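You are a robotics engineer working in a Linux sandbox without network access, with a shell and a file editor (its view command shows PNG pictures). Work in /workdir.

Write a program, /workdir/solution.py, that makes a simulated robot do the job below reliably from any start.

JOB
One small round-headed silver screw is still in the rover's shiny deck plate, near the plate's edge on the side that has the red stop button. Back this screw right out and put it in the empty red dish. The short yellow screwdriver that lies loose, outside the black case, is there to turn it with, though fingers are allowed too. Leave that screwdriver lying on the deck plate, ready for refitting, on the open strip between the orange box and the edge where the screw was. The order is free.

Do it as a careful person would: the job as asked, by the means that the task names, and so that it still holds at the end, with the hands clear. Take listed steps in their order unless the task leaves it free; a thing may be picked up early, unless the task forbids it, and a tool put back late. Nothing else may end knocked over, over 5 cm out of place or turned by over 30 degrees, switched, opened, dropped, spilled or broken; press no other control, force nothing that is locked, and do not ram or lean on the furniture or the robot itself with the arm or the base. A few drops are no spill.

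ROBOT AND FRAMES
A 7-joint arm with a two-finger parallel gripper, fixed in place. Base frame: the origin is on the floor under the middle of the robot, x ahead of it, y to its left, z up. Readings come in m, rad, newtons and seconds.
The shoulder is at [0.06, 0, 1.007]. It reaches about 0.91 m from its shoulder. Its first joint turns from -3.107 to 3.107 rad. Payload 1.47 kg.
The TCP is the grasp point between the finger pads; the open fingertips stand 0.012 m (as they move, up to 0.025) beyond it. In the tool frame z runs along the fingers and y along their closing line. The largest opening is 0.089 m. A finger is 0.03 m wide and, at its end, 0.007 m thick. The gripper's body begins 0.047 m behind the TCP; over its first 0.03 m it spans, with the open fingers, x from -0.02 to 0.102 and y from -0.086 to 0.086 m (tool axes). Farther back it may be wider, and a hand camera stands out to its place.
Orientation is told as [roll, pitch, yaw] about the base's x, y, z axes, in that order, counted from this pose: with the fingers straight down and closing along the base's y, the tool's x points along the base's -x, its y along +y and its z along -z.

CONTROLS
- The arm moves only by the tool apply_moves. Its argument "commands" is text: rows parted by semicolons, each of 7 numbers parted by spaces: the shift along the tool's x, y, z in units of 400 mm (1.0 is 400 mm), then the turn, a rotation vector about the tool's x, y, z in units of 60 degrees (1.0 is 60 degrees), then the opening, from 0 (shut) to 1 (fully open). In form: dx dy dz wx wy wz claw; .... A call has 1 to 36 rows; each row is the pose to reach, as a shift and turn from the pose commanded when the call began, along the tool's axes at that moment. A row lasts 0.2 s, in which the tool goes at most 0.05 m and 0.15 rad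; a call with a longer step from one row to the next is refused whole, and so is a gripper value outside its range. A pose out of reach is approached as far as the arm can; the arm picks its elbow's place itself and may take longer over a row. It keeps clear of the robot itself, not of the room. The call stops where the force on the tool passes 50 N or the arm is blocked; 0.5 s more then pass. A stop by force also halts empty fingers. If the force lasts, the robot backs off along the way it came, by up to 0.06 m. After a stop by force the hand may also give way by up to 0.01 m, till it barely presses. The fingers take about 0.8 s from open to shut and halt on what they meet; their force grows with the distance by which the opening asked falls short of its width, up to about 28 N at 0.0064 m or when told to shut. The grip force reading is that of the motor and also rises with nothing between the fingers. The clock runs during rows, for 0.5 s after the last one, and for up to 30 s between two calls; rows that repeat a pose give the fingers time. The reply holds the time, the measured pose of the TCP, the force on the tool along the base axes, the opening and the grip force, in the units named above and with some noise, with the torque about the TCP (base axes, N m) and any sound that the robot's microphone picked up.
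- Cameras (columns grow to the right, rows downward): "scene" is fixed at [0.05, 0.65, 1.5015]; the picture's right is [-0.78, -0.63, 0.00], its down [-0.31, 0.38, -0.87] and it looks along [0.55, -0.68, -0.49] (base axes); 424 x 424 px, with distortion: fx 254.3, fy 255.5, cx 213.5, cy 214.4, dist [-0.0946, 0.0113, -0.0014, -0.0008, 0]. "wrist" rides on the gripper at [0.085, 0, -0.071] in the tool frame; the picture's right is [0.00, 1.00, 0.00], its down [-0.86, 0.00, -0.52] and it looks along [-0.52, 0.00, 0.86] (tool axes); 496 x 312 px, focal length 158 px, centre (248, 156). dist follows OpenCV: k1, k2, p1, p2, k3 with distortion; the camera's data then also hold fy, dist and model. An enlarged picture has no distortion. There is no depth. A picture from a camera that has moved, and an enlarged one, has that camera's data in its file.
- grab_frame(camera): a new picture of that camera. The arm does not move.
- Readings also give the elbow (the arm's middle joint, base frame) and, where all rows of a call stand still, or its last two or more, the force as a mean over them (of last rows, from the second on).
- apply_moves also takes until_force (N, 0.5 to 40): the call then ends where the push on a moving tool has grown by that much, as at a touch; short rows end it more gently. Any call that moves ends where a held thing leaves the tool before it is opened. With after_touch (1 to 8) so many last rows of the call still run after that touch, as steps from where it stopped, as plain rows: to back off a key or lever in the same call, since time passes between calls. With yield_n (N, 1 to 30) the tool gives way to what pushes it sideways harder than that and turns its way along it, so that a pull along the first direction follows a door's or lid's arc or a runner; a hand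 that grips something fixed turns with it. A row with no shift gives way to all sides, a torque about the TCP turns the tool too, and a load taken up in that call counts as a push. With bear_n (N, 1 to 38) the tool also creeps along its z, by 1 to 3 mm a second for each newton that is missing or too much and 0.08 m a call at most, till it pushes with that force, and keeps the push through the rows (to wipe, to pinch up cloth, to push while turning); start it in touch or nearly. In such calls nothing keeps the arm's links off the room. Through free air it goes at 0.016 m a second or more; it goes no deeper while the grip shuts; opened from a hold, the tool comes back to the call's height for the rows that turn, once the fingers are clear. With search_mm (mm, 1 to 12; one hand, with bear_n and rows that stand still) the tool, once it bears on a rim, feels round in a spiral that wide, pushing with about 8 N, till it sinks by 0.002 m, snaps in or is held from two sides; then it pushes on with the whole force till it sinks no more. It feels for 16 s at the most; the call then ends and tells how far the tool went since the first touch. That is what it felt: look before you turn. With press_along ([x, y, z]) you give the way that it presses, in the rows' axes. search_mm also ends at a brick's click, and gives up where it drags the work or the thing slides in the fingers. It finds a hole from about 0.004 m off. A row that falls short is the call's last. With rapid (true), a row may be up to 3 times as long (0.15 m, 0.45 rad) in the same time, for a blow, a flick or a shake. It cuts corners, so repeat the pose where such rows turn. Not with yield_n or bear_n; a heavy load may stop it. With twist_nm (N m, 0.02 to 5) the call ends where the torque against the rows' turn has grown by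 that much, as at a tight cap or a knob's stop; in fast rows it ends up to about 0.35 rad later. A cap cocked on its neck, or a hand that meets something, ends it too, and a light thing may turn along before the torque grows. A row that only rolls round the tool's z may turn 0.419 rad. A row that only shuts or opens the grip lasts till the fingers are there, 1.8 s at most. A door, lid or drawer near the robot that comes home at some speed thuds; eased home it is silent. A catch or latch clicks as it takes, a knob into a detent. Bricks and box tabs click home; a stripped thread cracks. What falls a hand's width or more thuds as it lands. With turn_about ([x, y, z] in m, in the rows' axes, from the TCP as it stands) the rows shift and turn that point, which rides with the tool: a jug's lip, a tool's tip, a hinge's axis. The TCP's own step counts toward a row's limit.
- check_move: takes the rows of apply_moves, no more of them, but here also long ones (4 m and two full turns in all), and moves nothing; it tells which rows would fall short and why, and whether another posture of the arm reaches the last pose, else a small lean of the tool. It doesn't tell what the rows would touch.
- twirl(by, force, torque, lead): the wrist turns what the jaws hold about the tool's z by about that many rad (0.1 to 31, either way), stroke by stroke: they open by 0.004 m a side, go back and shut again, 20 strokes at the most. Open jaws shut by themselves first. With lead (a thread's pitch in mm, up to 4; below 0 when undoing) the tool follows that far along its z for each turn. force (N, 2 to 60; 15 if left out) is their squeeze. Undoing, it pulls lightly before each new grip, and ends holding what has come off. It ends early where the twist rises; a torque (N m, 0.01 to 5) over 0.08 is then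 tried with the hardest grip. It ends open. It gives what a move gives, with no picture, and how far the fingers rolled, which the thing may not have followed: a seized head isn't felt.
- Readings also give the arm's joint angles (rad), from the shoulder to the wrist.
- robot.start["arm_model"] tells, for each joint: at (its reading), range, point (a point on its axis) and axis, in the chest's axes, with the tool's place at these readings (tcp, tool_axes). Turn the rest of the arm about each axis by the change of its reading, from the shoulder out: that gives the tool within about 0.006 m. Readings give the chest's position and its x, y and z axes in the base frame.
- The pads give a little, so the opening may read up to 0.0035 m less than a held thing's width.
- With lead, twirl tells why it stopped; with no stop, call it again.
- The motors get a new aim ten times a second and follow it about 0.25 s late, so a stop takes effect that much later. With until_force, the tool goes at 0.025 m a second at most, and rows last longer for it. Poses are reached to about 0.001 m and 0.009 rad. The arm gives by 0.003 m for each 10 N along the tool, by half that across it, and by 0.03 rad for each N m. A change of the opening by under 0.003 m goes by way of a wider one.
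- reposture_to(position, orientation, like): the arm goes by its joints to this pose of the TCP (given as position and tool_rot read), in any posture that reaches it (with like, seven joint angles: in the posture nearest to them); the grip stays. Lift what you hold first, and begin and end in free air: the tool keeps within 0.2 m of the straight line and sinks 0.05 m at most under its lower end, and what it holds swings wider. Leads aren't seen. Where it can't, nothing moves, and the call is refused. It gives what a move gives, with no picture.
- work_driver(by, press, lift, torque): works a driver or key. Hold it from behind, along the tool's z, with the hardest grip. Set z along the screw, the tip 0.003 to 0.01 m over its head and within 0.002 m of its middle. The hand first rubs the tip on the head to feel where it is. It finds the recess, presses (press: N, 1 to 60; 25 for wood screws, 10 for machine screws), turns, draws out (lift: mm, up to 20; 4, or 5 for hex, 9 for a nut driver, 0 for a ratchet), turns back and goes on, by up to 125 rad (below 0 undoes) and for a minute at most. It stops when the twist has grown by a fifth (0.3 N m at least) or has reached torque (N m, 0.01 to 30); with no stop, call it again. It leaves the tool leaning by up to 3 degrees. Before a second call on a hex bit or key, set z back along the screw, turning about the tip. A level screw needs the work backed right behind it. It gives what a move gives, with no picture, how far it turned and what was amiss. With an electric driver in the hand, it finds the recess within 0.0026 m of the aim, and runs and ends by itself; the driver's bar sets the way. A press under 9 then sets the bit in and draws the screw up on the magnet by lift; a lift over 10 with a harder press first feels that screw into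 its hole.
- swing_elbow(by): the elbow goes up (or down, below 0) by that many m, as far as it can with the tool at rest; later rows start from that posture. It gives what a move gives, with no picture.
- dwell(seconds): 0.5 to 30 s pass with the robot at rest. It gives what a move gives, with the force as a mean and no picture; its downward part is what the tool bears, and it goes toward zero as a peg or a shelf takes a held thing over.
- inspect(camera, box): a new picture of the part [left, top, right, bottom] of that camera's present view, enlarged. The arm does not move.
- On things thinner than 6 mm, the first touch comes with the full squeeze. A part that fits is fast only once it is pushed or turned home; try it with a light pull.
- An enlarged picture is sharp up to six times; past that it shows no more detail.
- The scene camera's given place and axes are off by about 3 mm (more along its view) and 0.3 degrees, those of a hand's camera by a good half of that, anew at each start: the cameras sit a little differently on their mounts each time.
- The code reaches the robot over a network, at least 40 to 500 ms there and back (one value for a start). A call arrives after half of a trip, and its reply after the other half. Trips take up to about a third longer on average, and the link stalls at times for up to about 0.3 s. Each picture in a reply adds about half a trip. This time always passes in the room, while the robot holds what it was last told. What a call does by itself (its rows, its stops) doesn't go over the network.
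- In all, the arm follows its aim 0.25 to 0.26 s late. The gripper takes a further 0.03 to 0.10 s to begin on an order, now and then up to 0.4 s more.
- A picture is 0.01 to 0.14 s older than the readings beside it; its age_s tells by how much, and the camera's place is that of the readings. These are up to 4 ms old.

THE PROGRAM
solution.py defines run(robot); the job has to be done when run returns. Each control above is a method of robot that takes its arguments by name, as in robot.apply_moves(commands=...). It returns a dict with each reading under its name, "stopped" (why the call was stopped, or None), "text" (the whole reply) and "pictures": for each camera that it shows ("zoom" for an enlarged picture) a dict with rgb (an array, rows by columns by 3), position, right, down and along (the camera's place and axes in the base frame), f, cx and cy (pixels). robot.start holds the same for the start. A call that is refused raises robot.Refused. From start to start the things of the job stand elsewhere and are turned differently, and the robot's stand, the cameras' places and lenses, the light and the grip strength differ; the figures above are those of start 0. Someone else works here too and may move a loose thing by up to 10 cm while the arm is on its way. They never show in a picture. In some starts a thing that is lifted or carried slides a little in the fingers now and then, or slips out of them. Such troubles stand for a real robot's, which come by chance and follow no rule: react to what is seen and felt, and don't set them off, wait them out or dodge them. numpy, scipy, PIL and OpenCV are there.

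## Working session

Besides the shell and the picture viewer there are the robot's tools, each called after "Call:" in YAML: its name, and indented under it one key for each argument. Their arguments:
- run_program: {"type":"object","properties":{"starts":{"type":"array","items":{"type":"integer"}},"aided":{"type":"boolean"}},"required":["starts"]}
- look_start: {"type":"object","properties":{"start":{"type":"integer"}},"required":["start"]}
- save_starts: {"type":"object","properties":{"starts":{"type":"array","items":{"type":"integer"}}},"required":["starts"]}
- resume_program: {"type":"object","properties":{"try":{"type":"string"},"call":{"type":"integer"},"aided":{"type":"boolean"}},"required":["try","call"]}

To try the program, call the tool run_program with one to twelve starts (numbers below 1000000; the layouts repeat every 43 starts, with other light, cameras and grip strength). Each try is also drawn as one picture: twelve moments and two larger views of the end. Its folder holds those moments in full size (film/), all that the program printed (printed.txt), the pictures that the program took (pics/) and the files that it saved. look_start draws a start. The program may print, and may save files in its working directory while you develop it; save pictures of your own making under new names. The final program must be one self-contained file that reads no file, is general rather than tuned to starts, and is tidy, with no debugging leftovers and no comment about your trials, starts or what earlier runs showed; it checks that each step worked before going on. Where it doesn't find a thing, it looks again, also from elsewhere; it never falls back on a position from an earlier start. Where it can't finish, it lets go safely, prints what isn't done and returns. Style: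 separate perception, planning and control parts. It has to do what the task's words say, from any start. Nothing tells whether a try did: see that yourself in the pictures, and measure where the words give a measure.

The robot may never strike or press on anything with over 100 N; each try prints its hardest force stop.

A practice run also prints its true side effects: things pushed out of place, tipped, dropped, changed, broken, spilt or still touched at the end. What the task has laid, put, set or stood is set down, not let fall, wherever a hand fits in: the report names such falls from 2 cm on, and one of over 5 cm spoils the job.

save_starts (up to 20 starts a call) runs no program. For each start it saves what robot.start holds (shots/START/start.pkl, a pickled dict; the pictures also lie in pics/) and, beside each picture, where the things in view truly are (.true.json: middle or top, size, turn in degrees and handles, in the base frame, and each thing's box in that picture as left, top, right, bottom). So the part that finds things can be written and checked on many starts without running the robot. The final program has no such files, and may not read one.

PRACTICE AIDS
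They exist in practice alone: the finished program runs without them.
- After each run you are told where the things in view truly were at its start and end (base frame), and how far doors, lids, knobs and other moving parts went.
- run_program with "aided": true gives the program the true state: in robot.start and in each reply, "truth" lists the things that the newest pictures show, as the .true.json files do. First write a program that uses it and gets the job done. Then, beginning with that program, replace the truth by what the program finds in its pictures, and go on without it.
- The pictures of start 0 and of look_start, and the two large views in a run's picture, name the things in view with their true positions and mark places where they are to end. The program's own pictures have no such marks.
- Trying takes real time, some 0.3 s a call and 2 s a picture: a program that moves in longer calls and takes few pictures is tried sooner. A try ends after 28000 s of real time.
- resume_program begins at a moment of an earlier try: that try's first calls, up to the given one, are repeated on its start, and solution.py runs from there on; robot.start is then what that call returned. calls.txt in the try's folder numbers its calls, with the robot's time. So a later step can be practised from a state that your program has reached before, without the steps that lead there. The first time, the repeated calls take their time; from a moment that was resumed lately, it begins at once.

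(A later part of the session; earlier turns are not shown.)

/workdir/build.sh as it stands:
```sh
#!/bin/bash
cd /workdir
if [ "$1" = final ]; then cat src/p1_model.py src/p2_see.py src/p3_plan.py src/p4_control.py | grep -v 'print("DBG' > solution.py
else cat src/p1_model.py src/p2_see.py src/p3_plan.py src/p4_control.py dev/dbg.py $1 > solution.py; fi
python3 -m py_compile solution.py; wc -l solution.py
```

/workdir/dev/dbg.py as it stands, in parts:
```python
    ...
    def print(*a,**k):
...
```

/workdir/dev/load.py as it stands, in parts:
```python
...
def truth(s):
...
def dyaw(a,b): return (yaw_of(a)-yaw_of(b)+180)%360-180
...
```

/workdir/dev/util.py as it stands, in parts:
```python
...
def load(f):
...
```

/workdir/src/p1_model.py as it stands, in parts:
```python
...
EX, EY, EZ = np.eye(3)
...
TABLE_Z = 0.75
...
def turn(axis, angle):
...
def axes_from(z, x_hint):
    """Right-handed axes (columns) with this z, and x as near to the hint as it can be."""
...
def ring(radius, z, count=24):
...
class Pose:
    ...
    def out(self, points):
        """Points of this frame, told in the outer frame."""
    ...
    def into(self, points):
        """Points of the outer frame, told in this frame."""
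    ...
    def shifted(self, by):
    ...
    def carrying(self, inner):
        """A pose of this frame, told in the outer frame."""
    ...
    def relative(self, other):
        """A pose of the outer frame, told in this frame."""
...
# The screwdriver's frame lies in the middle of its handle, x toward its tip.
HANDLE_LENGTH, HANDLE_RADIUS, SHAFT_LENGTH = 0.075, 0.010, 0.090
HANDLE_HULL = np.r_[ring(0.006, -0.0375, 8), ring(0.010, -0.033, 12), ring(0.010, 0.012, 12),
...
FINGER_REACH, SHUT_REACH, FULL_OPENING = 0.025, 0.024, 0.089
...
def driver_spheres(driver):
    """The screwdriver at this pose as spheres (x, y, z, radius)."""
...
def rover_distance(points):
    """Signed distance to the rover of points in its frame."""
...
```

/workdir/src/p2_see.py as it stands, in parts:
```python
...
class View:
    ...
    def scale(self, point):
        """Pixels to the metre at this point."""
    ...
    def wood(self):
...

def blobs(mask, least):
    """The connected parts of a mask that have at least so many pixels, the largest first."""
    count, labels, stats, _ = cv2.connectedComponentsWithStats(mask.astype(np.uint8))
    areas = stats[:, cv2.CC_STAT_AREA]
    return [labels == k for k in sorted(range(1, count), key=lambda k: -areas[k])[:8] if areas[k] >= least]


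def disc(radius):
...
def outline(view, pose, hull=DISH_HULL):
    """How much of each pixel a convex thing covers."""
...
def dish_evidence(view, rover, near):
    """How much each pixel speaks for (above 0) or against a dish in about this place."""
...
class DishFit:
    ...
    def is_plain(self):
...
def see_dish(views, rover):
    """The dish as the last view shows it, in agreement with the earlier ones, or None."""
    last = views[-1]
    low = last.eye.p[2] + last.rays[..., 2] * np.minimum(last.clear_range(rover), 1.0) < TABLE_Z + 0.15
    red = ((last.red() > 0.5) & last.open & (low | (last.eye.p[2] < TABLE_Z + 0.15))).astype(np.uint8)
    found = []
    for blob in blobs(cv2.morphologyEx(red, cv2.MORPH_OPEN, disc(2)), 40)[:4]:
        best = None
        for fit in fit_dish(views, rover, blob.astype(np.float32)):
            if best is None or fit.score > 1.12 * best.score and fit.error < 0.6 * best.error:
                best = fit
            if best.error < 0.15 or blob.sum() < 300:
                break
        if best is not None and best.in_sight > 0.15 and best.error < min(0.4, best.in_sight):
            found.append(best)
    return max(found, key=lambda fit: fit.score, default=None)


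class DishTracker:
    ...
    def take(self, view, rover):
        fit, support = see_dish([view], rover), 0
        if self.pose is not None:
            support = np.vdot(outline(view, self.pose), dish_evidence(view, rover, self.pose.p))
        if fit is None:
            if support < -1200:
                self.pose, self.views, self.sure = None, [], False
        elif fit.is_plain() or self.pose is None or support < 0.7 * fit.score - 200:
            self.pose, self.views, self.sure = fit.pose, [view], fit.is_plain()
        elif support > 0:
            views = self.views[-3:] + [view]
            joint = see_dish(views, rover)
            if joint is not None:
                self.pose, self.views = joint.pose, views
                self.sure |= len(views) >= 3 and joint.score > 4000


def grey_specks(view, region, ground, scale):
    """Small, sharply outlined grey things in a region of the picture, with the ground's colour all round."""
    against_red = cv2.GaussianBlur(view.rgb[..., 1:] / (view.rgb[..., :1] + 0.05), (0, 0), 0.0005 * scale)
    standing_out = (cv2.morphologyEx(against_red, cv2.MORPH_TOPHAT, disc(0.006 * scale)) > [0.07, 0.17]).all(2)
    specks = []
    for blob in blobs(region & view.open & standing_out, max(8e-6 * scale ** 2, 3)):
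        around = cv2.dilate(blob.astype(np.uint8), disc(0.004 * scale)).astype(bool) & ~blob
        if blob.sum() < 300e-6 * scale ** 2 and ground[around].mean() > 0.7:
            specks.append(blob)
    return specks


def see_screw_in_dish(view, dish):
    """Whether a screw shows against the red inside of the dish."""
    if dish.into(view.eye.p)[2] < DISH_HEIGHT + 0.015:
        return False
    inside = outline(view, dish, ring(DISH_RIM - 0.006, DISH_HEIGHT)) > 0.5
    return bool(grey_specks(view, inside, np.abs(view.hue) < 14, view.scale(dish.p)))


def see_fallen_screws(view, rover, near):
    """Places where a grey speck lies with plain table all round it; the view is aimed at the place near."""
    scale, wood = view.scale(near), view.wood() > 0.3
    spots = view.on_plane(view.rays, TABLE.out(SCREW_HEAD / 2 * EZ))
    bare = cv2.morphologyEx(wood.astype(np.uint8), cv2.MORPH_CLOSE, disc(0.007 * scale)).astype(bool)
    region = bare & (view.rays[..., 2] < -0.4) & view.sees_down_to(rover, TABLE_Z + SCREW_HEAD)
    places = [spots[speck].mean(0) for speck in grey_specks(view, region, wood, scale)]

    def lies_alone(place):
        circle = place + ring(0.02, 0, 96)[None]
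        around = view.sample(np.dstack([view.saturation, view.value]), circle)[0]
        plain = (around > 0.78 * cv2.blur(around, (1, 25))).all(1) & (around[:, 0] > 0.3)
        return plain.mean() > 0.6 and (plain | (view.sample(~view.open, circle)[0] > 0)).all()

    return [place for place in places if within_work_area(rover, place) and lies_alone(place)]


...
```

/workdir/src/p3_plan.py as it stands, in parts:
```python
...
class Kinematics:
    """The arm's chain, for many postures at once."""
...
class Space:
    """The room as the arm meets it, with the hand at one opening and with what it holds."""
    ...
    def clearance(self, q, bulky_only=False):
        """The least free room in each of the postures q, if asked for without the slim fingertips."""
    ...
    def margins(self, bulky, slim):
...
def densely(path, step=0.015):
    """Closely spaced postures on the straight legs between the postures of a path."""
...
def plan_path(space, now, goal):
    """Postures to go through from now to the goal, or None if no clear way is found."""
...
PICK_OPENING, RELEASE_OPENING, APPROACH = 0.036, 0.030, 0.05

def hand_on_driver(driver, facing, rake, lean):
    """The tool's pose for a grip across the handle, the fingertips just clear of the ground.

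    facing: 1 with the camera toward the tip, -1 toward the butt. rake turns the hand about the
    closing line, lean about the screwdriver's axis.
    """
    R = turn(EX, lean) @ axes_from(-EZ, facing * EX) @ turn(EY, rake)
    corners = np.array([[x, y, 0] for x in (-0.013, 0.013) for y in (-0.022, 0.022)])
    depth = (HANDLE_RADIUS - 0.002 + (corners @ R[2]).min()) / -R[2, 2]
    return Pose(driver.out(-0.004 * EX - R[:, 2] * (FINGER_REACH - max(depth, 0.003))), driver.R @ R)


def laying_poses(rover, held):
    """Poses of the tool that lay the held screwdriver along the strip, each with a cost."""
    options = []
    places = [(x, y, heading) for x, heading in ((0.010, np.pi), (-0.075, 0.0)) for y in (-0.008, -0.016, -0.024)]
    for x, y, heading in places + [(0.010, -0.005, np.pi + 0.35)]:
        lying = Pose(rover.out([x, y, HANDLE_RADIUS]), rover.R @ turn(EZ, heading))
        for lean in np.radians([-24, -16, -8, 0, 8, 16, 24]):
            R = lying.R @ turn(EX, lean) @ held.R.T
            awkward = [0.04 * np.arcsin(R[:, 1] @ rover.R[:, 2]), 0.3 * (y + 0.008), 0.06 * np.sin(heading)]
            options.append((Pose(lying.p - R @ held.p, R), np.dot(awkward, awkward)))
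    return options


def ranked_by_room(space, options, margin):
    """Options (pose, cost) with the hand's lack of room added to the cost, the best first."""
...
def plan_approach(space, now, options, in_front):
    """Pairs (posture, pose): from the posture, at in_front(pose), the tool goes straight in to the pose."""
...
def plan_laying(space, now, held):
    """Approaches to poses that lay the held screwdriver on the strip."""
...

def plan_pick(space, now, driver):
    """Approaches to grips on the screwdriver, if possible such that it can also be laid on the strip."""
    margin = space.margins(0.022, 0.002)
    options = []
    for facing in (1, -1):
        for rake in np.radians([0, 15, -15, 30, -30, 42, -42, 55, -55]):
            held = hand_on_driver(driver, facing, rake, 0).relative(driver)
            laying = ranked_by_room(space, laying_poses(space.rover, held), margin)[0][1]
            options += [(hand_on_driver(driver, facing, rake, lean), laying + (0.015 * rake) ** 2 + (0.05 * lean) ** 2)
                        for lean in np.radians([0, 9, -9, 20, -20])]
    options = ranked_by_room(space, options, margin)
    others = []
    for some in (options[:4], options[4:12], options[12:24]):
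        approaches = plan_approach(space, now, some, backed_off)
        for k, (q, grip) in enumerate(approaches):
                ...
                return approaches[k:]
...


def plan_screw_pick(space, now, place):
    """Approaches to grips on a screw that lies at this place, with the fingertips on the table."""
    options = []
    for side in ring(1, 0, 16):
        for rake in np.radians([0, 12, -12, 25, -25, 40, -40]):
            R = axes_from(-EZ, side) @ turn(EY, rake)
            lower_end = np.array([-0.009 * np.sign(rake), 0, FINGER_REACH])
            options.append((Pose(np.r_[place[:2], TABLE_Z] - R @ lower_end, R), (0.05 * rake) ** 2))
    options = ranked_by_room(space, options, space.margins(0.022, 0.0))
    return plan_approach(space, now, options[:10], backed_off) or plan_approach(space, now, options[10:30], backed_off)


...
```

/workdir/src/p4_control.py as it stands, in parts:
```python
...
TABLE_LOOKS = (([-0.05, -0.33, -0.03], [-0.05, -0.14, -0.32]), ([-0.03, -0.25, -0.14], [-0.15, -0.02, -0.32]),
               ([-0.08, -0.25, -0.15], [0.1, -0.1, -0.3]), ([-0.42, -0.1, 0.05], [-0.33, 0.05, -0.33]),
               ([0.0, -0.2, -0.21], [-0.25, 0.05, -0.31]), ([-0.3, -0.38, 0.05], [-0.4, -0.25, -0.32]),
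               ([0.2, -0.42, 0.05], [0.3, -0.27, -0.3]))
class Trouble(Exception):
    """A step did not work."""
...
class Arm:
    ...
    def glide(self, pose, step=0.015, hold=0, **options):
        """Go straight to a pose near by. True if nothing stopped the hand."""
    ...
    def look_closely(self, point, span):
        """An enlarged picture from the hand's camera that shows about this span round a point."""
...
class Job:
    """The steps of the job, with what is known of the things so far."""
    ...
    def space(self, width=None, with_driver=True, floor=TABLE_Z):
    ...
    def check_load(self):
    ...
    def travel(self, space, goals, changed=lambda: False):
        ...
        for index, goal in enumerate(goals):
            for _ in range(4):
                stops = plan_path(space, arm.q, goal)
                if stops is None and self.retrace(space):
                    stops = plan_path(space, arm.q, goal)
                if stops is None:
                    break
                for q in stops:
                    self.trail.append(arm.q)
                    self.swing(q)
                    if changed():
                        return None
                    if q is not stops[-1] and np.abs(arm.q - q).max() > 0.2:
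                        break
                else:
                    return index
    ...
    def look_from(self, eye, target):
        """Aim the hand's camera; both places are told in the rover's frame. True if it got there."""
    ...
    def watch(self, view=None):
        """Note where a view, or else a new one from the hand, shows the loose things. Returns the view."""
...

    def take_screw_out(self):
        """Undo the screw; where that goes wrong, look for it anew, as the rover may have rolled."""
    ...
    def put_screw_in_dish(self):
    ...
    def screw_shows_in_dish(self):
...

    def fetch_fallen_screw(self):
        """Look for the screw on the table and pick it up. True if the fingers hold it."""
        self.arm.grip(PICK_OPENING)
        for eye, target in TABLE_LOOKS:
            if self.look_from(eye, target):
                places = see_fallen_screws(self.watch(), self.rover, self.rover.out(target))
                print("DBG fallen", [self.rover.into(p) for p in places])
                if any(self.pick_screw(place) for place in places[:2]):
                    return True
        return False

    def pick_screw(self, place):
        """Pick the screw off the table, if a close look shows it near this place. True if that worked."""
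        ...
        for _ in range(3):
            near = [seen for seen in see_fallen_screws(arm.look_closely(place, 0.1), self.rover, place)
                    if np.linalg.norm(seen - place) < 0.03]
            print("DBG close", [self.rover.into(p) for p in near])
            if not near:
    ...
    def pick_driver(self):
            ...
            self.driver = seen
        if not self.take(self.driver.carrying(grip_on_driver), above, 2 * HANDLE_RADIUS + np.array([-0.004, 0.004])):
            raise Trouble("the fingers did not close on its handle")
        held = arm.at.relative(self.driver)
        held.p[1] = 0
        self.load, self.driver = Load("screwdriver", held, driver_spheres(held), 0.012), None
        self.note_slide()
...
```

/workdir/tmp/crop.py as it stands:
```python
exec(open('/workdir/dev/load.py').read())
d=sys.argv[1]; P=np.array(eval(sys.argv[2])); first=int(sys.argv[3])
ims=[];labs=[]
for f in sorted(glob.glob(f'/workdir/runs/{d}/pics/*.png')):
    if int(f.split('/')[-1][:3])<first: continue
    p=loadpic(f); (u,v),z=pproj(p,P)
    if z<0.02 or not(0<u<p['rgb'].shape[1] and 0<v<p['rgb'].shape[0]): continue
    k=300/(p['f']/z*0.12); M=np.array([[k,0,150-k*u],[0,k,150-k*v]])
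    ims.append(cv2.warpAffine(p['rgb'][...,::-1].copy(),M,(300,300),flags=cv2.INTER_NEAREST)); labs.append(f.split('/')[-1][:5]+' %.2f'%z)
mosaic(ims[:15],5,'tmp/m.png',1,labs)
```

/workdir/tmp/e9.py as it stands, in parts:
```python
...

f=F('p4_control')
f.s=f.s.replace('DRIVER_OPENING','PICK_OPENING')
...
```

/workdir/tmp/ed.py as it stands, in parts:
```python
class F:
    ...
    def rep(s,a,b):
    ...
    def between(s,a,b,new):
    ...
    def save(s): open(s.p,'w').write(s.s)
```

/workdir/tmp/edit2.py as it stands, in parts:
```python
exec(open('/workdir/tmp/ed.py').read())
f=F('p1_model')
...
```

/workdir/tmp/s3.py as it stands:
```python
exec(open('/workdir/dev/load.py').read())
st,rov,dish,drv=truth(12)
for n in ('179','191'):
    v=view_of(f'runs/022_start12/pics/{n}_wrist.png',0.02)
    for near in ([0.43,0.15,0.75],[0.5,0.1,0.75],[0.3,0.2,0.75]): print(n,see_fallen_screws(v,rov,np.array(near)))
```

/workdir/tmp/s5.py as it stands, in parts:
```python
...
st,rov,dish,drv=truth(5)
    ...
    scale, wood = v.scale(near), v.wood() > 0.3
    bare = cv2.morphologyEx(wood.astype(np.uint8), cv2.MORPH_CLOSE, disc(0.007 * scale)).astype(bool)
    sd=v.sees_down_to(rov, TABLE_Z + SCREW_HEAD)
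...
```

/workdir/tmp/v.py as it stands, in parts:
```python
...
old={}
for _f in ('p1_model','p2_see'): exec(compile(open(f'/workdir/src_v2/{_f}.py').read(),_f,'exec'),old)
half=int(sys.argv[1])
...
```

View /workdir/tmp/s1.png

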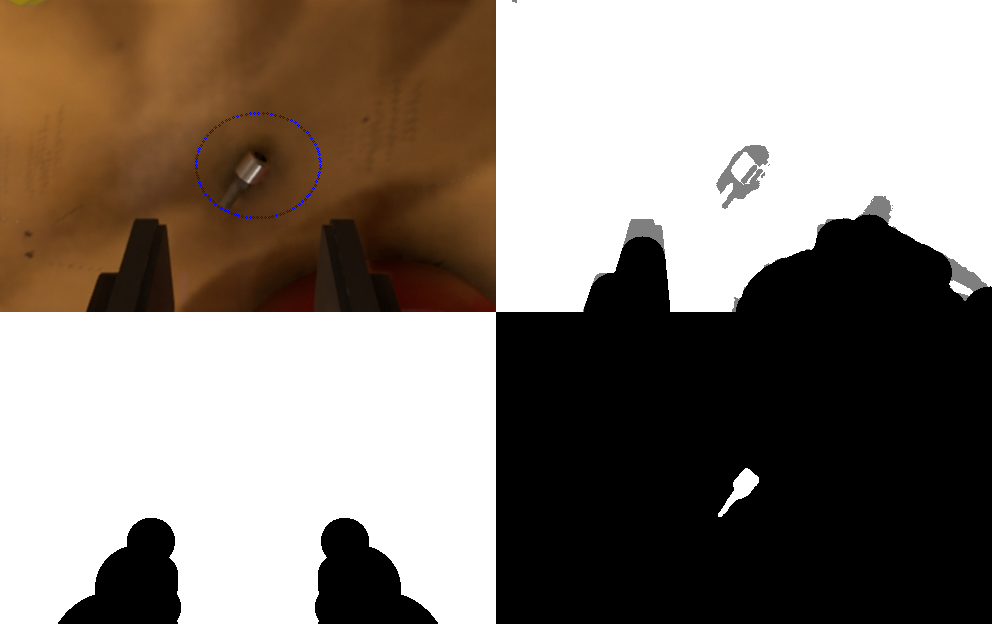

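```bash
cd /workdir && cat > tmp/e.py <<'E'
exec(open('/workdir/tmp/ed.py').read())
f=F('p2_see')
f.between('def grey_specks','def see_screw_in_dish','''def grey_specks(view, region, ground_hue, contrast, scale):
    """Small grey things in a region of the picture that have the ground's warm hue all round."""
    ground = (np.abs(view.hue - ground_hue) < 15) & (view.saturation > 0.3)
    against_red = cv2.GaussianBlur(view.rgb[..., 1:] / (view.rgb[..., :1] + 0.05), (0, 0), 0.0005 * scale)
    standing_out = (cv2.morphologyEx(against_red, cv2.MORPH_TOPHAT, disc(0.006 * scale)) > contrast).all(2)
    specks = []
    for blob in blobs(region & view.open & standing_out, max(5e-6 * scale ** 2, 3)):
        around = cv2.dilate(blob.astype(np.uint8), disc(0.004 * scale)).astype(bool) & ~blob
        if blob.sum() < 300e-6 * scale ** 2 and ground[around].mean() > 0.7:
            specks.append(blob)
    return specks


''')
f.rep("grey_specks(view, inside, np.abs(view.hue) < 14, view.scale(dish.p))","grey_specks(view, inside, 0, 0.24, view.scale(dish.p))")
f.rep("""    scale, wood = view.scale(near), view.wood() > 0.3
""","""    scale, wood = view.scale(near), (view.wood() > 0.1).astype(np.uint8)
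""")
f.rep("cv2.morphologyEx(wood.astype(np.uint8), cv2.MORPH_CLOSE","cv2.morphologyEx(wood, cv2.MORPH_CLOSE")
f.rep("grey_specks(view, region, wood, scale)","grey_specks(view, region, 31, [0.07, 0.17], scale)")
f.rep("""        if self.pose is not None:
            support = np.vdot(outline(view, self.pose), dish_evidence(view, rover, self.pose.p))
""","""        if self.pose is not None:
            support = np.vdot(outline(view, self.pose), dish_evidence(view, rover, self.pose.p))
        if self.sure and fit is not None and np.linalg.norm(fit.pose.p - self.pose.p) > 0.17:
            fit = None
""")
f.save()
E
cat tmp/ed.py; python3 tmp/e.py; sed -i 's/^    print(scale,.*//' tmp/s5.py; timeout 100 python3 tmp/s5.py;  timeout 100 python3 tmp/s3.py; timeout 200 python3 tmp/c2.py
```

```text
class F:
    def __init__(s,p): s.p='/workdir/src/'+p+'.py'; s.s=open(s.p).read()
    def rep(s,a,b):
        assert s.s.count(a)==1,(s.s.count(a),a); s.s=s.s.replace(a,b)
    def between(s,a,b,new):
        i=s.s.index(a); j=s.s.index(b,i) if b else len(s.s); s.s=s.s[:i]+new+s.s[j:]
    def save(s): open(s.p,'w').write(s.s)
[array([0.4858, 0.1656, 0.7545])]
[array([0.4857, 0.1656, 0.7545])]
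179 []
179 []
179 [array([0.42  , 0.1348, 0.7545])]
191 [array([0.4225, 0.1289, 0.7545])]
191 [array([0.4225, 0.1289, 0.7545])]
191 [array([0.4267, 0.1315, 0.7545])]
```

View /workdir/tmp/c.png

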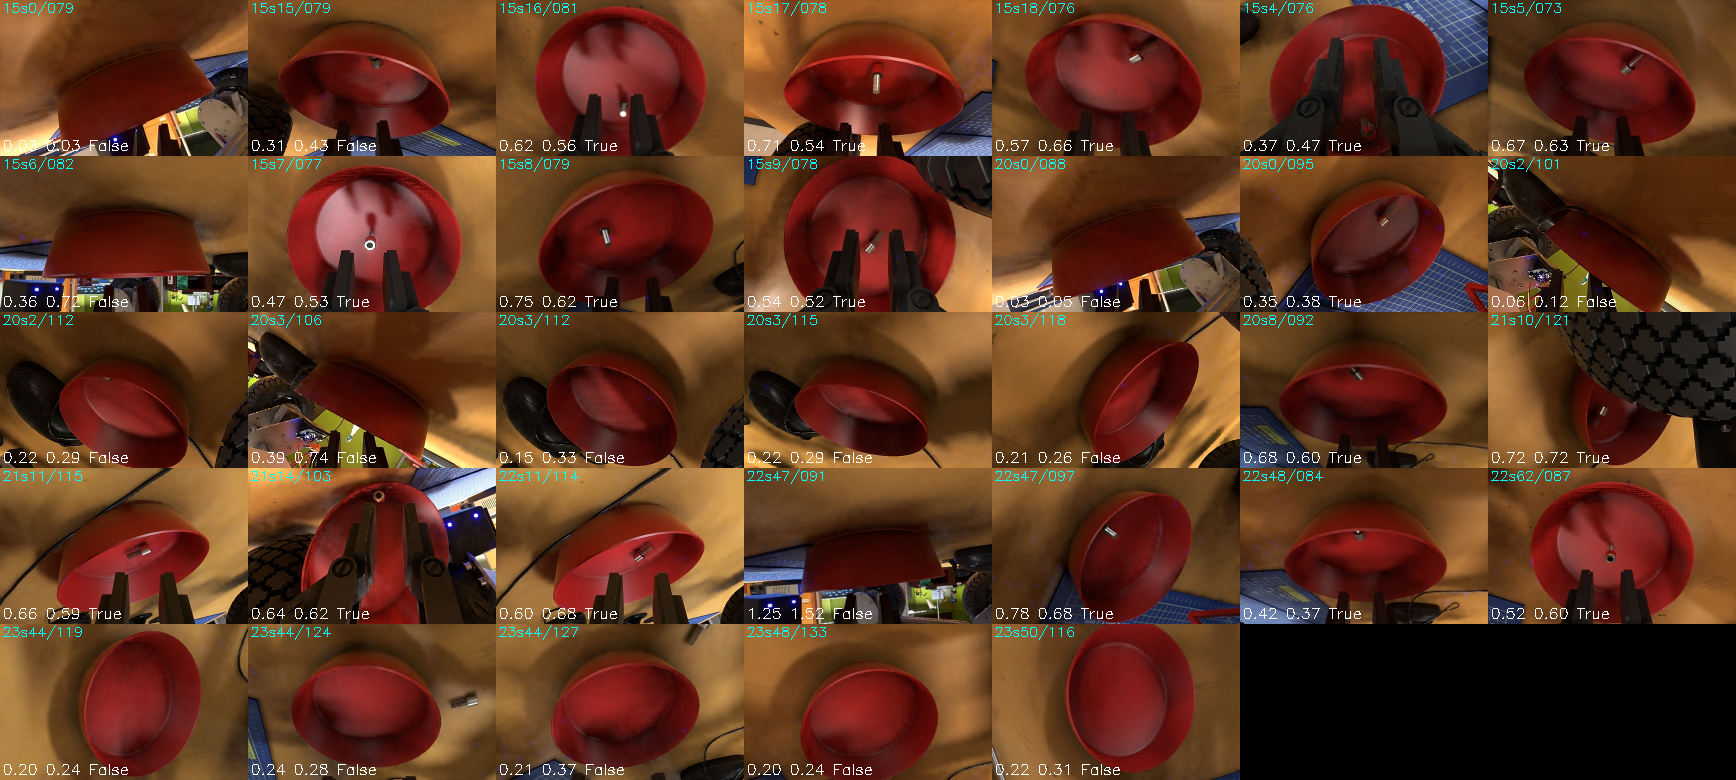

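```bash
cd /workdir && cat > tmp/e.py <<'E'
exec(open('/workdir/tmp/ed.py').read())
f=F('p2_see')
f.rep("if self.sure and fit is not None and np.linalg.norm(fit.pose.p - self.pose.p) > 0.17:","if self.sure and fit is not None and not fit.is_plain() and np.linalg.norm(fit.pose.p - self.pose.p) > 0.17:")
f.rep("def blobs(mask, least):","def blobs(mask, least, most=8):")
f.rep("-areas[k])[:8]","-areas[k])[:most]")
f.rep("max(5e-6 * scale ** 2, 3)):","max(5e-6 * scale ** 2, 3), most=40):")
f.rep("disc(2)), 40)[:4]:","disc(2)), 40, most=4):")
f.save()
f=F('p3_plan')
f.between('def hand_on_driver','def laying_poses','''def hand_on_driver(driver, along, facing, rake, lean):
    """The tool's pose for a grip across the screwdriver, the fingertips just clear of the ground.

    along: the place on its axis. facing: 1 with the camera toward the tip, -1 toward the butt.
    rake turns the hand about the closing line, lean about the screwdriver's axis.
    """
    R = turn(EX, lean) @ axes_from(-EZ, facing * EX) @ turn(EY, rake)
    corners = np.array([[x, y, 0] for x in (-0.013, 0.013) for y in (-0.022, 0.022)])
    depth = (HANDLE_RADIUS - 0.002 + (corners @ R[2]).min()) / -R[2, 2]
    return Pose(driver.out(along * EX - R[:, 2] * (FINGER_REACH - max(depth, 0.003))), driver.R @ R)


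''')
f.between('def plan_pick','def plan_screw_pick','''def grip_options(space, driver, along, leans):
    """Grips on the screwdriver at one place, ranked by the hand's room there and on the strip."""
    margin, options = space.margins(0.022, 0.002), []
    for facing in (1, -1):
        for rake in np.radians([0, 15, -15, 30, -30, 42, -42, 55, -55]):
            held = hand_on_driver(driver, along, facing, rake, 0).relative(driver)
            cost = ranked_by_room(space, laying_poses(space.rover, held), margin)[0][1] + (0.015 * rake) ** 2
            options += [(hand_on_driver(driver, along, facing, rake, lean), cost + (0.05 * lean) ** 2)
                        for lean in np.radians(leans)]
    return ranked_by_room(space, options, margin)


def plan_pick(space, now, driver):
    """Approaches to grips on the screwdriver, if possible such that it can also be laid on the strip.

    Where the hand has no room at the handle, it takes the shaft.
    """
    others = []
    for along, leans in ((-0.004, [0, 9, -9, 20, -20]), (0.065, [0, 9, -9]), (0.1, [0, 9, -9])):
        options = grip_options(space, driver, along, leans)
        for some in (options[:4], options[4:12], options[12:24]):
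            approaches = plan_approach(space, now, some, backed_off)
            for k, (q, grip) in enumerate(approaches):
                if plan_laying(space, q, grip.relative(driver)):
                    return approaches[k:]
            others += approaches
    return others


''')
f.save()
f=F('p4_control')
f.between('        for _ in range(4):\n            try:\n                self.put_screw','    def take_screw_out','''        for _ in range(4):
            try:
                self.put_screw_in_dish()
            except Slip:
                if self.screw_shows_in_dish():
                    return
                self.fetch_fallen_screw()
                continue
            if not self.screw_shows_in_dish():
                print("The screw was released inside the dish, but the camera cannot see it there.")
            return
        raise Trouble("it kept slipping out of the fingers")

''')
f.between('    def fetch_fallen_screw','    def pick_screw','''    def fetch_fallen_screw(self):
        """Look for the screw on the table and pick it up."""
        self.arm.grip(PICK_OPENING)
        for eye, target in TABLE_LOOKS:
            if self.look_from(eye, target):
                places = see_fallen_screws(self.watch(), self.rover, self.rover.out(target), self.driver)
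                print("DBG fallen", [self.rover.into(p) for p in places])
                if any(self.pick_screw(place) for place in places[:3]):
                    return
        raise Trouble("it slipped out of the fingers and was not found again within reach")

''')
f.rep("""            near = [seen for seen in see_fallen_screws(arm.look_closely(place, 0.1), self.rover, place)
                    if np.linalg.norm(seen - place) < 0.03]
""","""            seen = see_fallen_screws(arm.look_closely(place, 0.1), self.rover, place, self.driver)
            near = [spot for spot in seen if np.linalg.norm(spot - place) < 0.03]
""")
f.rep("""        if not self.take(self.driver.carrying(grip_on_driver), above, 2 * HANDLE_RADIUS + np.array([-0.004, 0.004])):
            raise Trouble("the fingers did not close on its handle")
""","""        on_handle = grip_on_driver.out(FINGER_REACH * EZ)[0] < HANDLE_LENGTH / 2
        thickness = 2 * (HANDLE_RADIUS if on_handle else SHAFT_RADIUS)
        if not self.take(self.driver.carrying(grip_on_driver), above, (max(thickness - 0.004, 0.002), thickness + 0.004)):
            raise Trouble("the fingers did not close on it")
""")
f.rep("driver_spheres(held), 0.012), None","driver_spheres(held), 0.4 * thickness), None")
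f.save()
f=F('p1_model')
f.rep("HANDLE_LENGTH, HANDLE_RADIUS, SHAFT_LENGTH = 0.075, 0.010, 0.090","HANDLE_LENGTH, HANDLE_RADIUS, SHAFT_LENGTH, SHAFT_RADIUS = 0.075, 0.010, 0.090, 0.002")
f.save()
f=F('p2_see')
f.rep("def see_fallen_screws(view, rover, near):","def see_fallen_screws(view, rover, near, driver):")
f.rep("""    def lies_alone(place):
""","""    def lies_alone(place):
        if driver is not None and np.linalg.norm(driver_spheres(driver)[:, :3] - place, axis=1).min() < 0.015:
            return False
""")
f.save()
E
python3 tmp/e.py; cat tmp/t.py; python3 tmp/crop.py 2>&1 | tail -1; grep -n "size" shots/0/pics/000_wrist.true.json | head -0; python3 -c "
import json
for t in json.load(open('/workdir/shots/0/pics/000_scene.true.json'))['things']:
    if 'screw' in t['name']: print(t)"
```

```text
exec(open('dev/load.py').read())
def true_dish(s,rov,dish):
    if s in (12,14):
        fs=sorted(glob.glob(f'runs/019_start{s}/pics/*wrist.png'))[1:]
        return see_dish([view_of(f,0.01) for f in (fs[1:4] if s==12 else fs[:3])],rov).pose
    return dish
def pinfo(sp,a,p):
    if p is None: return 'NO PATH'
    w=densely([a,*p]); return 'legs %d len %.1f room %.3f/%.3f'%(len(p),np.abs(np.diff([a,*p],axis=0)).max(1).sum(),sp.clearance(w).min(),sp.clearance(w,True).min())
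for s in map(int,sys.argv[1:]):
    st,rov,dish,drv=truth(s); dish=true_dish(s,rov,dish); kin=Kinematics(st); now=np.array(st['joint angles']); t=time.time()
    sp=Space(kin,rov,0.02); S=plan_strokes(sp,now,rov.out(SCREW_TOP)); q=S[0][0]
    print(s,'stroke',len(S),pinfo(sp,now,plan_path(sp,now,q)),'t %.1f'%(time.time()-t)); t=time.time()
    sp=Space(kin,rov,0.018,dish=dish,loose=driver_spheres(drv),held=SCREW_IN_HAND); H=plan_hover(sp,q,600); h=q
    for h in H:
        p=plan_path(sp,q,h); P,fall=plan_lowering(sp,h)
        print('   dish',len(H),h.round(2),pinfo(sp,q,p),'off %.3f fall %.3f'%(np.hypot(*dish.into(P.out(SCREW_MIDDLE))[:2]),fall),'pitch %.0f camup %.2f jaw %.2f'%(np.degrees(np.arcsin(-P.R[2,2])),P.R[2,0],P.R[2,1]),'t %.1f'%(time.time()-t))
        if p: break
    else: print('   DISH FAILED',len(H))
    t=time.time(); sp=Space(kin,rov,DRIVER_OPENING,dish=dish); A=plan_pick(sp,h,drv)
    if not A: print('   PICK FAILED'); continue
    sp2=Space(kin,rov,DRIVER_OPENING,dish=dish,loose=driver_spheres(drv))
    b,pose=A[0]; held=pose.relative(drv); print('   pick',len(A),'z in drv',(drv.R.T@pose.R[:,2]).round(2),'x',(drv.R.T@pose.R[:,0])[0].round(1),sp.clearance(posture_near(sp,pose,b),True),pinfo(sp2,h,plan_path(sp2,h,b)),'t %.1f'%(time.time()-t)); t=time.time()
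    sp=Space(kin,rov,RELEASE_OPENING,dish=dish,held=driver_spheres(held)); A=plan_laying(sp,b,held)
    if not A: print('   LAY FAILED'); continue
    c,pose=A[0]; print('   lay',len(A),'z',(rov.R.T@pose.R[:,2]).round(2),'handle',rov.into(pose.out(held.p)).round(3),sp.clearance(posture_near(sp,pose,c),True),pinfo(sp,b,plan_path(sp,b,c)),'t %.1f'%(time.time()-t),flush=True)
IndexError: list index out of range
{'name': 'short cross screwdriver', 'centre': [0.519, 0.086, 0.76], 'size': [0.165, 0.02, 0.02], 'yaw': -73.0, 'tilt': 0, 'foot_top_z': [0.75, 0.77], 'box': [199, 274, 217, 303]}
```

```bash
cd /workdir && sed -i 's/DRIVER_OPENING/PICK_OPENING/g; s/P.out(SCREW_MIDDLE)/P.out(sp.load_middle)/' tmp/t.py && cat > tmp/u.py <<'E'
exec(open('dev/load.py').read())
def pinfo(sp,a,p):
    if p is None: return 'NO PATH'
    w=densely([a,*p]); return 'legs %d room %.3f/%.3f'%(len(p),sp.clearance(w).min(),sp.clearance(w,True).min())
def flat(rov,x,y):
    p=rov.out([x,y,-0.31]); p[2]=TABLE_Z+0.01; return p
if sys.argv[1]=='d':
    st,rov,dish,drv=truth(9); kin=Kinematics(st); now=np.array(st['joint angles'])
    R=turn(EZ,np.radians(-151)); cases=[Pose(np.array([0.338,0.266,0.76])-0.045*R[:,0],R)]
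    rng=np.random.default_rng(1)
    while len(cases)<14:
        R=turn(EZ,rng.uniform(0,6.3)); d=Pose(flat(rov,rng.uniform(-0.18,0.09),rng.uniform(-0.33,-0.1)),R)
        sph=driver_spheres(d)
        if rover_distance(rov.into(sph[:,:3])).min()>0.01 and (rov.into(sph[:,:3])[:,1]>-0.38).all(): cases.append(d)
    for d in cases:
        t=time.time(); sp=Space(kin,rov,PICK_OPENING); A=plan_pick(sp,now,d)
        print(rov.into(d.p).round(2),round(dyaw(d,rov)),len(A),end=' ')
        if A:
            sp2=Space(kin,rov,PICK_OPENING,loose=driver_spheres(d)); print('along %.3f'%d.into(A[0][1].out(FINGER_REACH*EZ))[0],pinfo(sp2,now,plan_path(sp2,now,A[0][0])),end=' ')
        print('t %.0f'%(time.time()-t),flush=True)
else:
    st,rov,dish,drv=truth(1); kin=Kinematics(st); now=np.array(st['joint angles'])
    for y in (-0.06,-0.11,-0.175,-0.24,-0.3):
        for x in (-0.16,-0.116,-0.04,0.04,0.08):
            p=flat(rov,x,y); t=time.time()
            d=dish if np.linalg.norm(p-dish.p)>0.07 else None
            sp=Space(kin,rov,PICK_OPENING,dish=d); A=plan_screw_pick(sp,now,p)
            print(x,y,d is not None,len(A),A and pinfo(sp,now,plan_path(sp,now,A[0][0])),'t %.0f'%(time.time()-t),flush=True)
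E
export OMP_NUM_THREADS=1; (timeout 500 python3 tmp/u.py d > tmp/u1.txt & timeout 500 python3 tmp/u.py s > tmp/u2.txt; wait); cat tmp/u1.txt tmp/u2.txt
```

```text
[-0.13 -0.21 -0.31] -106 4 along 0.063 legs 5 room 0.029/0.046 t 18
[-0.1  -0.23 -0.31] 27 4 along -0.005 legs 3 room 0.029/0.029 t 6
[-0.07 -0.2  -0.31] -16 4 along -0.005 legs 5 room 0.004/0.004 t 6
[ 0.02 -0.21 -0.3 ] 55 4 along -0.003 legs 4 room 0.016/0.016 t 8
[ 0.03 -0.26 -0.3 ] 164 4 along -0.005 legs 3 room 0.029/0.029 t 6
[-0.14 -0.24 -0.31] -151 4 along -0.002 legs 4 room 0.009/0.009 t 48
[-0.11 -0.16 -0.31] 118 4 along -0.002 legs 4 room 0.030/0.031 t 6
[-0.05 -0.1  -0.31] 146 2 along -0.003 legs 6 room 0.008/0.008 t 28
[ 0.01 -0.21 -0.3 ] 32 4 along -0.004 legs 2 room 0.015/0.015 t 6
[-0.14 -0.11 -0.31] 145 4 along -0.002 legs 5 room 0.013/0.013 t 6
[-0.15 -0.19 -0.31] -129 2 along 0.098 legs 7 room 0.025/0.027 t 24
[-0.01 -0.12 -0.31] -35 0 t 28
[-0.04 -0.22 -0.3 ] 59 4 along -0.004 legs 3 room 0.013/0.013 t 5
[-0.01 -0.13 -0.3 ] 67 1 along -0.002 legs 4 room 0.029/0.030 t 25
-0.16 -0.06 True 0 [] t 14
-0.116 -0.06 True 0 [] t 13
-0.04 -0.06 True 0 [] t 13
0.04 -0.06 True 0 [] t 12
0.08 -0.06 True 0 [] t 13
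-0.16 -0.11 True 0 [] t 12
-0.116 -0.11 True 0 [] t 12
-0.04 -0.11 False 0 [] t 11
0.04 -0.11 True 0 [] t 11
0.08 -0.11 True 0 [] t 12
-0.16 -0.175 True 0 [] t 11
-0.116 -0.175 True 0 [] t 9
-0.04 -0.175 False 4 legs 2 room 0.016/0.016 t 5
0.04 -0.175 True 0 [] t 11
0.08 -0.175 True 0 [] t 10
-0.16 -0.24 True 0 [] t 7
-0.116 -0.24 True 4 legs 3 room 0.028/0.029 t 5
-0.04 -0.24 True 4 legs 2 room 0.030/0.030 t 3
0.04 -0.24 True 4 legs 2 room 0.019/0.019 t 5
0.08 -0.24 True 4 legs 2 room 0.022/0.022 t 6
-0.16 -0.3 True 4 legs 2 room 0.030/0.037 t 4
-0.116 -0.3 True 4 legs 2 room 0.021/0.021 t 4
-0.04 -0.3 True 4 legs 2 room 0.030/0.030 t 5
0.04 -0.3 True 4 legs 2 room 0.028/0.028 t 5
0.08 -0.3 True 4 legs 3 room 0.031/0.045 t 4
```

```bash
cd /workdir && cat > tmp/e.py <<'E'
exec(open('/workdir/tmp/ed.py').read())
f=F('p3_plan')
f.rep("""    for side in ring(1, 0, 16):
        for rake in np.radians([0, 12, -12, 25, -25, 40, -40]):
""","""    for side in ring(1, 0, 36):
        for rake in np.radians([0, 12, -12, 25, -25, 36, -36, 46, -46, 54, -54, 60, -60]):
""")
f.rep("(0.05 * rake) ** 2))\n    options = ranked_by_room(space, options, space.margins(0.022, 0.0))","(0.012 * rake) ** 2))\n    options = ranked_by_room(space, options, space.margins(0.022, 0.0))")
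f.save()
E
python3 tmp/e.py; export OMP_NUM_THREADS=1; timeout 500 python3 tmp/u.py s
```

```text
-0.16 -0.06 True 0 [] t 13
-0.116 -0.06 True 0 [] t 11
-0.04 -0.06 True 0 [] t 13
0.04 -0.06 True 0 [] t 11
0.08 -0.06 True 0 [] t 12
-0.16 -0.11 True 0 [] t 11
-0.116 -0.11 True 0 [] t 9
-0.04 -0.11 False 4 legs 3 room 0.025/0.025 t 4
0.04 -0.11 True 0 [] t 8
0.08 -0.11 True 0 [] t 9
-0.16 -0.175 True 0 [] t 12
-0.116 -0.175 True 0 [] t 10
-0.04 -0.175 False 4 legs 2 room 0.016/0.016 t 5
0.04 -0.175 True 0 [] t 8
0.08 -0.175 True 0 [] t 10
-0.16 -0.24 True 4 legs 4 room 0.026/0.031 t 6
-0.116 -0.24 True 4 legs 3 room 0.029/0.032 t 5
-0.04 -0.24 True 4 legs 2 room 0.030/0.030 t 3
0.04 -0.24 True 4 legs 3 room 0.028/0.028 t 4
0.08 -0.24 True 4 legs 6 room 0.029/0.033 t 5
-0.16 -0.3 True 4 legs 2 room 0.030/0.035 t 3
-0.116 -0.3 True 4 legs 2 room 0.021/0.021 t 3
-0.04 -0.3 True 4 legs 2 room 0.032/0.032 t 4
0.04 -0.3 True 4 legs 2 room 0.037/0.037 t 5
0.08 -0.3 True 4 legs 3 room 0.017/0.017 t 6
```

```bash
cd /workdir && cat > tmp/inj.py <<'E'

# ---- development only: drop the screw on the way, once; take the driver by its shaft ----
_swing = Job.swing
def _dropping(self, q):
    _swing(self, q)
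    if self.load is not None and self.load.name == "screw" and not hasattr(self, "_dropped"):
        x, y, z = self.rover.into(self.arm.at.p)
        if y < -0.16:
            self._dropped = True
            self.arm.glide(self.arm.aimed.shifted(self.rover.R @ [0, -0.06, 0]))
            print("INJECT drop at", x, y, z)
            self.arm.grip(0.03); self.arm.grip(0.0); self.check_load()
Job.swing = _dropping
_go = grip_options
def grip_options(space, driver, along, leans):
    return _go(space, driver, 0.065 if along < 0 and space.rover.p[0] > 0.7 else 0.1 if along < 0 else along, [0, 9, -9])
E
./build.sh tmp/inj.py
```

```text
1953 solution.py
```

Call:
run_program:
  starts: [48,52,58]
  aided: true

```text
start 48: the program ran to its end; ended at 265 s after 142 calls; force stops 0; side effects: none; picture: runs/024_start48/film.png
truly, at the start (base frame, m): red parts dish middle [0.587, 0.138, 0.767], turned 101.0 degrees; short cross screwdriver middle [0.39, 0.249, 0.76], turned 96.0 degrees; rover deck top [0.716, 0.081, 1.068], turned -90.0 degrees; red stop button middle [0.702, -0.021, 1.138], slid to 0.0 (shut 0.0, open 0.006); helix antenna middle [0.745, 0.133, 1.324], turned -90.0 degrees; rear port wheel middle [0.469, -0.097, 0.878], turned to -4.7 degrees (shut 0.0, open 360.0)
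truly, at the end (base frame, m): red parts dish middle [0.587, 0.138, 0.767], turned 101.0 degrees; short cross screwdriver middle [0.688, 0.117, 1.078], turned -90.0 degrees; rover deck top [0.716, 0.082, 1.068], turned -90.0 degrees; helix antenna middle [0.745, 0.133, 1.324], turned -90.0 degrees; red stop button middle [0.702, -0.02, 1.138], slid to 0.0 (shut 0.0, open 0.006); black cable loop middle [0.872, 0.115, 1.184], slid to -0.0 (shut 0.0, open 0.018); orange box lid middle [0.888, 0.035, 1.187], turned to 5.8 degrees (shut 6.0, open 118.0); camera head middle [0.871, 0.27, 1.228], turned to -0.0 degrees (shut 0.0, open 50.0); battery pack middle [0.9, 0.025, 1.108], turned -90.0 degrees; rover middle [0.823, 0.101, 1.053], turned -90.0 degrees; whip aerial middle [0.976, 0.195, 1.304], turned -90.0 degrees; helix antenna middle [1.02, 0.143, 1.337], turned -90.0 degrees
truly, parts that move: red stop button slides from 0 (shut) to 6 (open) mm: 0 at the start, 0 to 0 on the way, 0 at the end; rear port wheel turns from 0 (shut) to 360 (open) degrees: -4.7 at the start, -4.7 to -4.5 on the way, -4.5 at the end; orange box lid turns from 6 (shut) to 118 (open) degrees: 5.8 at the start, 5.8 to 5.8 on the way, 5.8 at the end; camera head turns from 0 (shut) to 50 (open) degrees: -0 at the start, -0 to -0 on the way, -0 at the end; battery isolator knob turns from 0 (shut) to 90 (open) degrees: 90 at the start, 90 to 90 on the way, 90 at the end; front port wheel turns from 0 (shut) to 360 (open) degrees: 2.3 at the start, 2.3 to 2.6 on the way, 2.6 at the end; mouse scroll wheel turns from 0 (shut) to 360 (open) degrees: 0 at the start, 0 to 0 on the way, 0 at the end; pendant reverse key slides from 0 (shut) to 2 (open) mm: -0 at the start, -0 to -0 on the way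, -0 at the end
INJECT drop at -0.15167584394660302 -0.17637360418096307 0.004687020602194034
trouble: it slipped out of the fingers
trouble: there is no clear way for the arm
trouble: there is no clear way for the arm
trouble: it slipped out of the fingers and was not found again within reach
Not done: the screw is not in the dish (it slipped out of the fingers and was not found again within reach).
trouble: it was moved

start 52: the program ran to its end; ended at 294 s after 187 calls; force stops 0; side effects: none; picture: runs/024_start52/film.png
truly, at the start (base frame, m): red parts dish middle [0.503, 0.156, 0.767], turned -103.0 degrees; short cross screwdriver middle [0.405, 0.231, 0.76], turned -142.0 degrees; rover deck top [0.626, 0.317, 1.068], turned -45.0 degrees
truly, at the end (base frame, m): deck screw middle [0.445, 0.193, 0.754], turned -18.0 degrees; red parts dish middle [0.503, 0.156, 0.767], turned -103.0 degrees; short cross screwdriver middle [0.405, 0.231, 0.76], turned -142.0 degrees; rover deck top [0.625, 0.317, 1.068], turned -45.0 degrees; red stop button middle [0.687, 0.234, 1.138], slid to 0.0 (shut 0.0, open 0.006); helix antenna middle [0.609, 0.374, 1.324], turned -45.0 degrees; camera wing knob middle [0.607, 0.497, 1.236], turned to -0.0 degrees (shut -90.0, open 0.0); black cable loop middle [0.712, 0.45, 1.184], slid to -0.0 (shut 0.0, open 0.018); rover middle [0.687, 0.406, 1.053], turned -45.0 degrees; orange box lid middle [0.779, 0.405, 1.187], turned to 5.8 degrees (shut 6.0, open 118.0); camera head middle [0.602, 0.56, 1.228], turned to -0.0 degrees (shut 0.0, open 50.0); battery pack middle [0.795, 0.407, 1.108], turned -45.0 degrees; rear port wheel middle [0.577, 0.016, 0.878], turned to -4.5 degrees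 (shut 0.0, open 360.0); front port wheel middle [0.281, 0.382, 0.878], turned to 2.6 degrees (shut 0.0, open 360.0)
truly, parts that move: red stop button slides from 0 (shut) to 6 (open) mm: 0 at the start, 0 to 0 on the way, 0 at the end; orange box lid turns from 6 (shut) to 118 (open) degrees: 5.8 at the start, 5.8 to 5.8 on the way, 5.8 at the end; black cable loop slides from 0 (shut) to 18 (open) mm: -0 at the start, -0 to -0 on the way, -0 at the end; camera wing knob turns from -90 (shut) to 0 (open) degrees: -0 at the start, -0 to -0 on the way, -0 at the end; camera head turns from 0 (shut) to 50 (open) degrees: -0 at the start, -0 to -0 on the way, -0 at the end; rear port wheel turns from 0 (shut) to 360 (open) degrees: -4.7 at the start, -4.7 to -4.5 on the way, -4.5 at the end; battery isolator knob turns from 0 (shut) to 90 (open) degrees: 90 at the start, 90 to 90 on the way, 90 at the end; front port wheel turns from 0 (shut) to 360 (open) degrees: 2.3 at the start, 2.3 to 2.6 on the way, 2.6 at the end
INJECT drop at -0.0026659161801376235 -0.2237468214329719 -0.09774104602831406
trouble: it slipped out of the fingers
trouble: it was moved
trouble: it was moved
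trouble: it was moved
trouble: it was moved
trouble: it was moved
trouble: it was moved
trouble: it was moved
trouble: it was moved
Not done: the screwdriver is not on the strip (it was moved).

start 58: the program ran to its end; ended at 353 s after 204 calls; force stops 0; side effects: none; picture: runs/024_start58/film.png
truly, at the start (base frame, m): red parts dish middle [0.499, 0.051, 0.767], turned 124.0 degrees; short cross screwdriver middle [0.35, 0.162, 0.76], turned -90.0 degrees; rover deck top [0.666, 0.071, 1.067], turned -89.0 degrees; front port wheel middle [0.467, 0.359, 0.878], turned to -1.6 degrees (shut 0.0, open 360.0); helix antenna middle [0.695, 0.123, 1.324], turned -89.0 degrees
truly, at the end (base frame, m): red parts dish middle [0.499, 0.051, 0.767], turned 124.0 degrees; short cross screwdriver middle [0.35, 0.162, 0.76], turned -90.0 degrees; rover deck top [0.666, 0.071, 1.067], turned -89.0 degrees; red stop button middle [0.652, -0.032, 1.137], slid to 0.0 (shut 0.0, open 0.006); helix antenna middle [0.695, 0.122, 1.324], turned -89.0 degrees; black cable loop middle [0.821, 0.104, 1.183], slid to -0.0 (shut 0.0, open 0.018); camera wing knob middle [0.78, 0.212, 1.236], turned to -0.0 degrees (shut -90.0, open 0.0); orange box lid middle [0.838, 0.025, 1.187], turned to 5.8 degrees (shut 6.0, open 118.0); rover middle [0.773, 0.091, 1.053], turned -89.0 degrees; battery pack middle [0.85, 0.015, 1.107], turned -89.0 degrees; rear port wheel middle [0.42, -0.109, 0.878], turned to -3.6 degrees (shut 0.0, open 360.0); camera head middle [0.82, 0.26, 1.228], turned to -0.0 degrees (shut 0.0, open 50.0); front port wheel middle [0.467, 0.358, 0.878], turned to -1.9 degrees (shut 0.0, open 360.0); whip aerial middle [0.926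, 0.185, 1.304], turned -89.0 degrees
truly, parts that move: front port wheel turns from 0 (shut) to 360 (open) degrees: -1.6 at the start, -1.9 to -1.6 on the way, -1.9 at the end; red stop button slides from 0 (shut) to 6 (open) mm: 0 at the start, 0 to 0 on the way, 0 at the end; orange box lid turns from 6 (shut) to 118 (open) degrees: 5.8 at the start, 5.8 to 5.8 on the way, 5.8 at the end; black cable loop slides from 0 (shut) to 18 (open) mm: -0 at the start, -0 to -0 on the way, -0 at the end; camera head turns from 0 (shut) to 50 (open) degrees: -0 at the start, -0 to -0 on the way, -0 at the end; rear port wheel turns from 0 (shut) to 360 (open) degrees: -3.4 at the start, -3.6 to -3.4 on the way, -3.6 at the end; battery isolator knob turns from 0 (shut) to 90 (open) degrees: 90 at the start, 90 to 90 on the way, 90 at the end; mouse scroll wheel turns from 0 (shut) to 360 (open) degrees: 0 at the start, 0 to 0 on the way, 0 at the end
INJECT drop at -0.0895483858632882 -0.18545743371971574 -0.031186588069248868
trouble: it slipped out of the fingers
trouble: there is no clear way for the arm
trouble: there is no clear way for the arm
trouble: there is no clear way for the arm
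trouble: it slipped out of the fingers and was not found again within reach
Not done: the screw is not in the dish (it slipped out of the fingers and was not found again within reach).
trouble: it was moved
trouble: it was moved
trouble: it was moved
trouble: it was moved
trouble: it was moved
trouble: it was moved
trouble: it was moved
trouble: it was moved
Not done: the screwdriver is not on the strip (it was moved).
```

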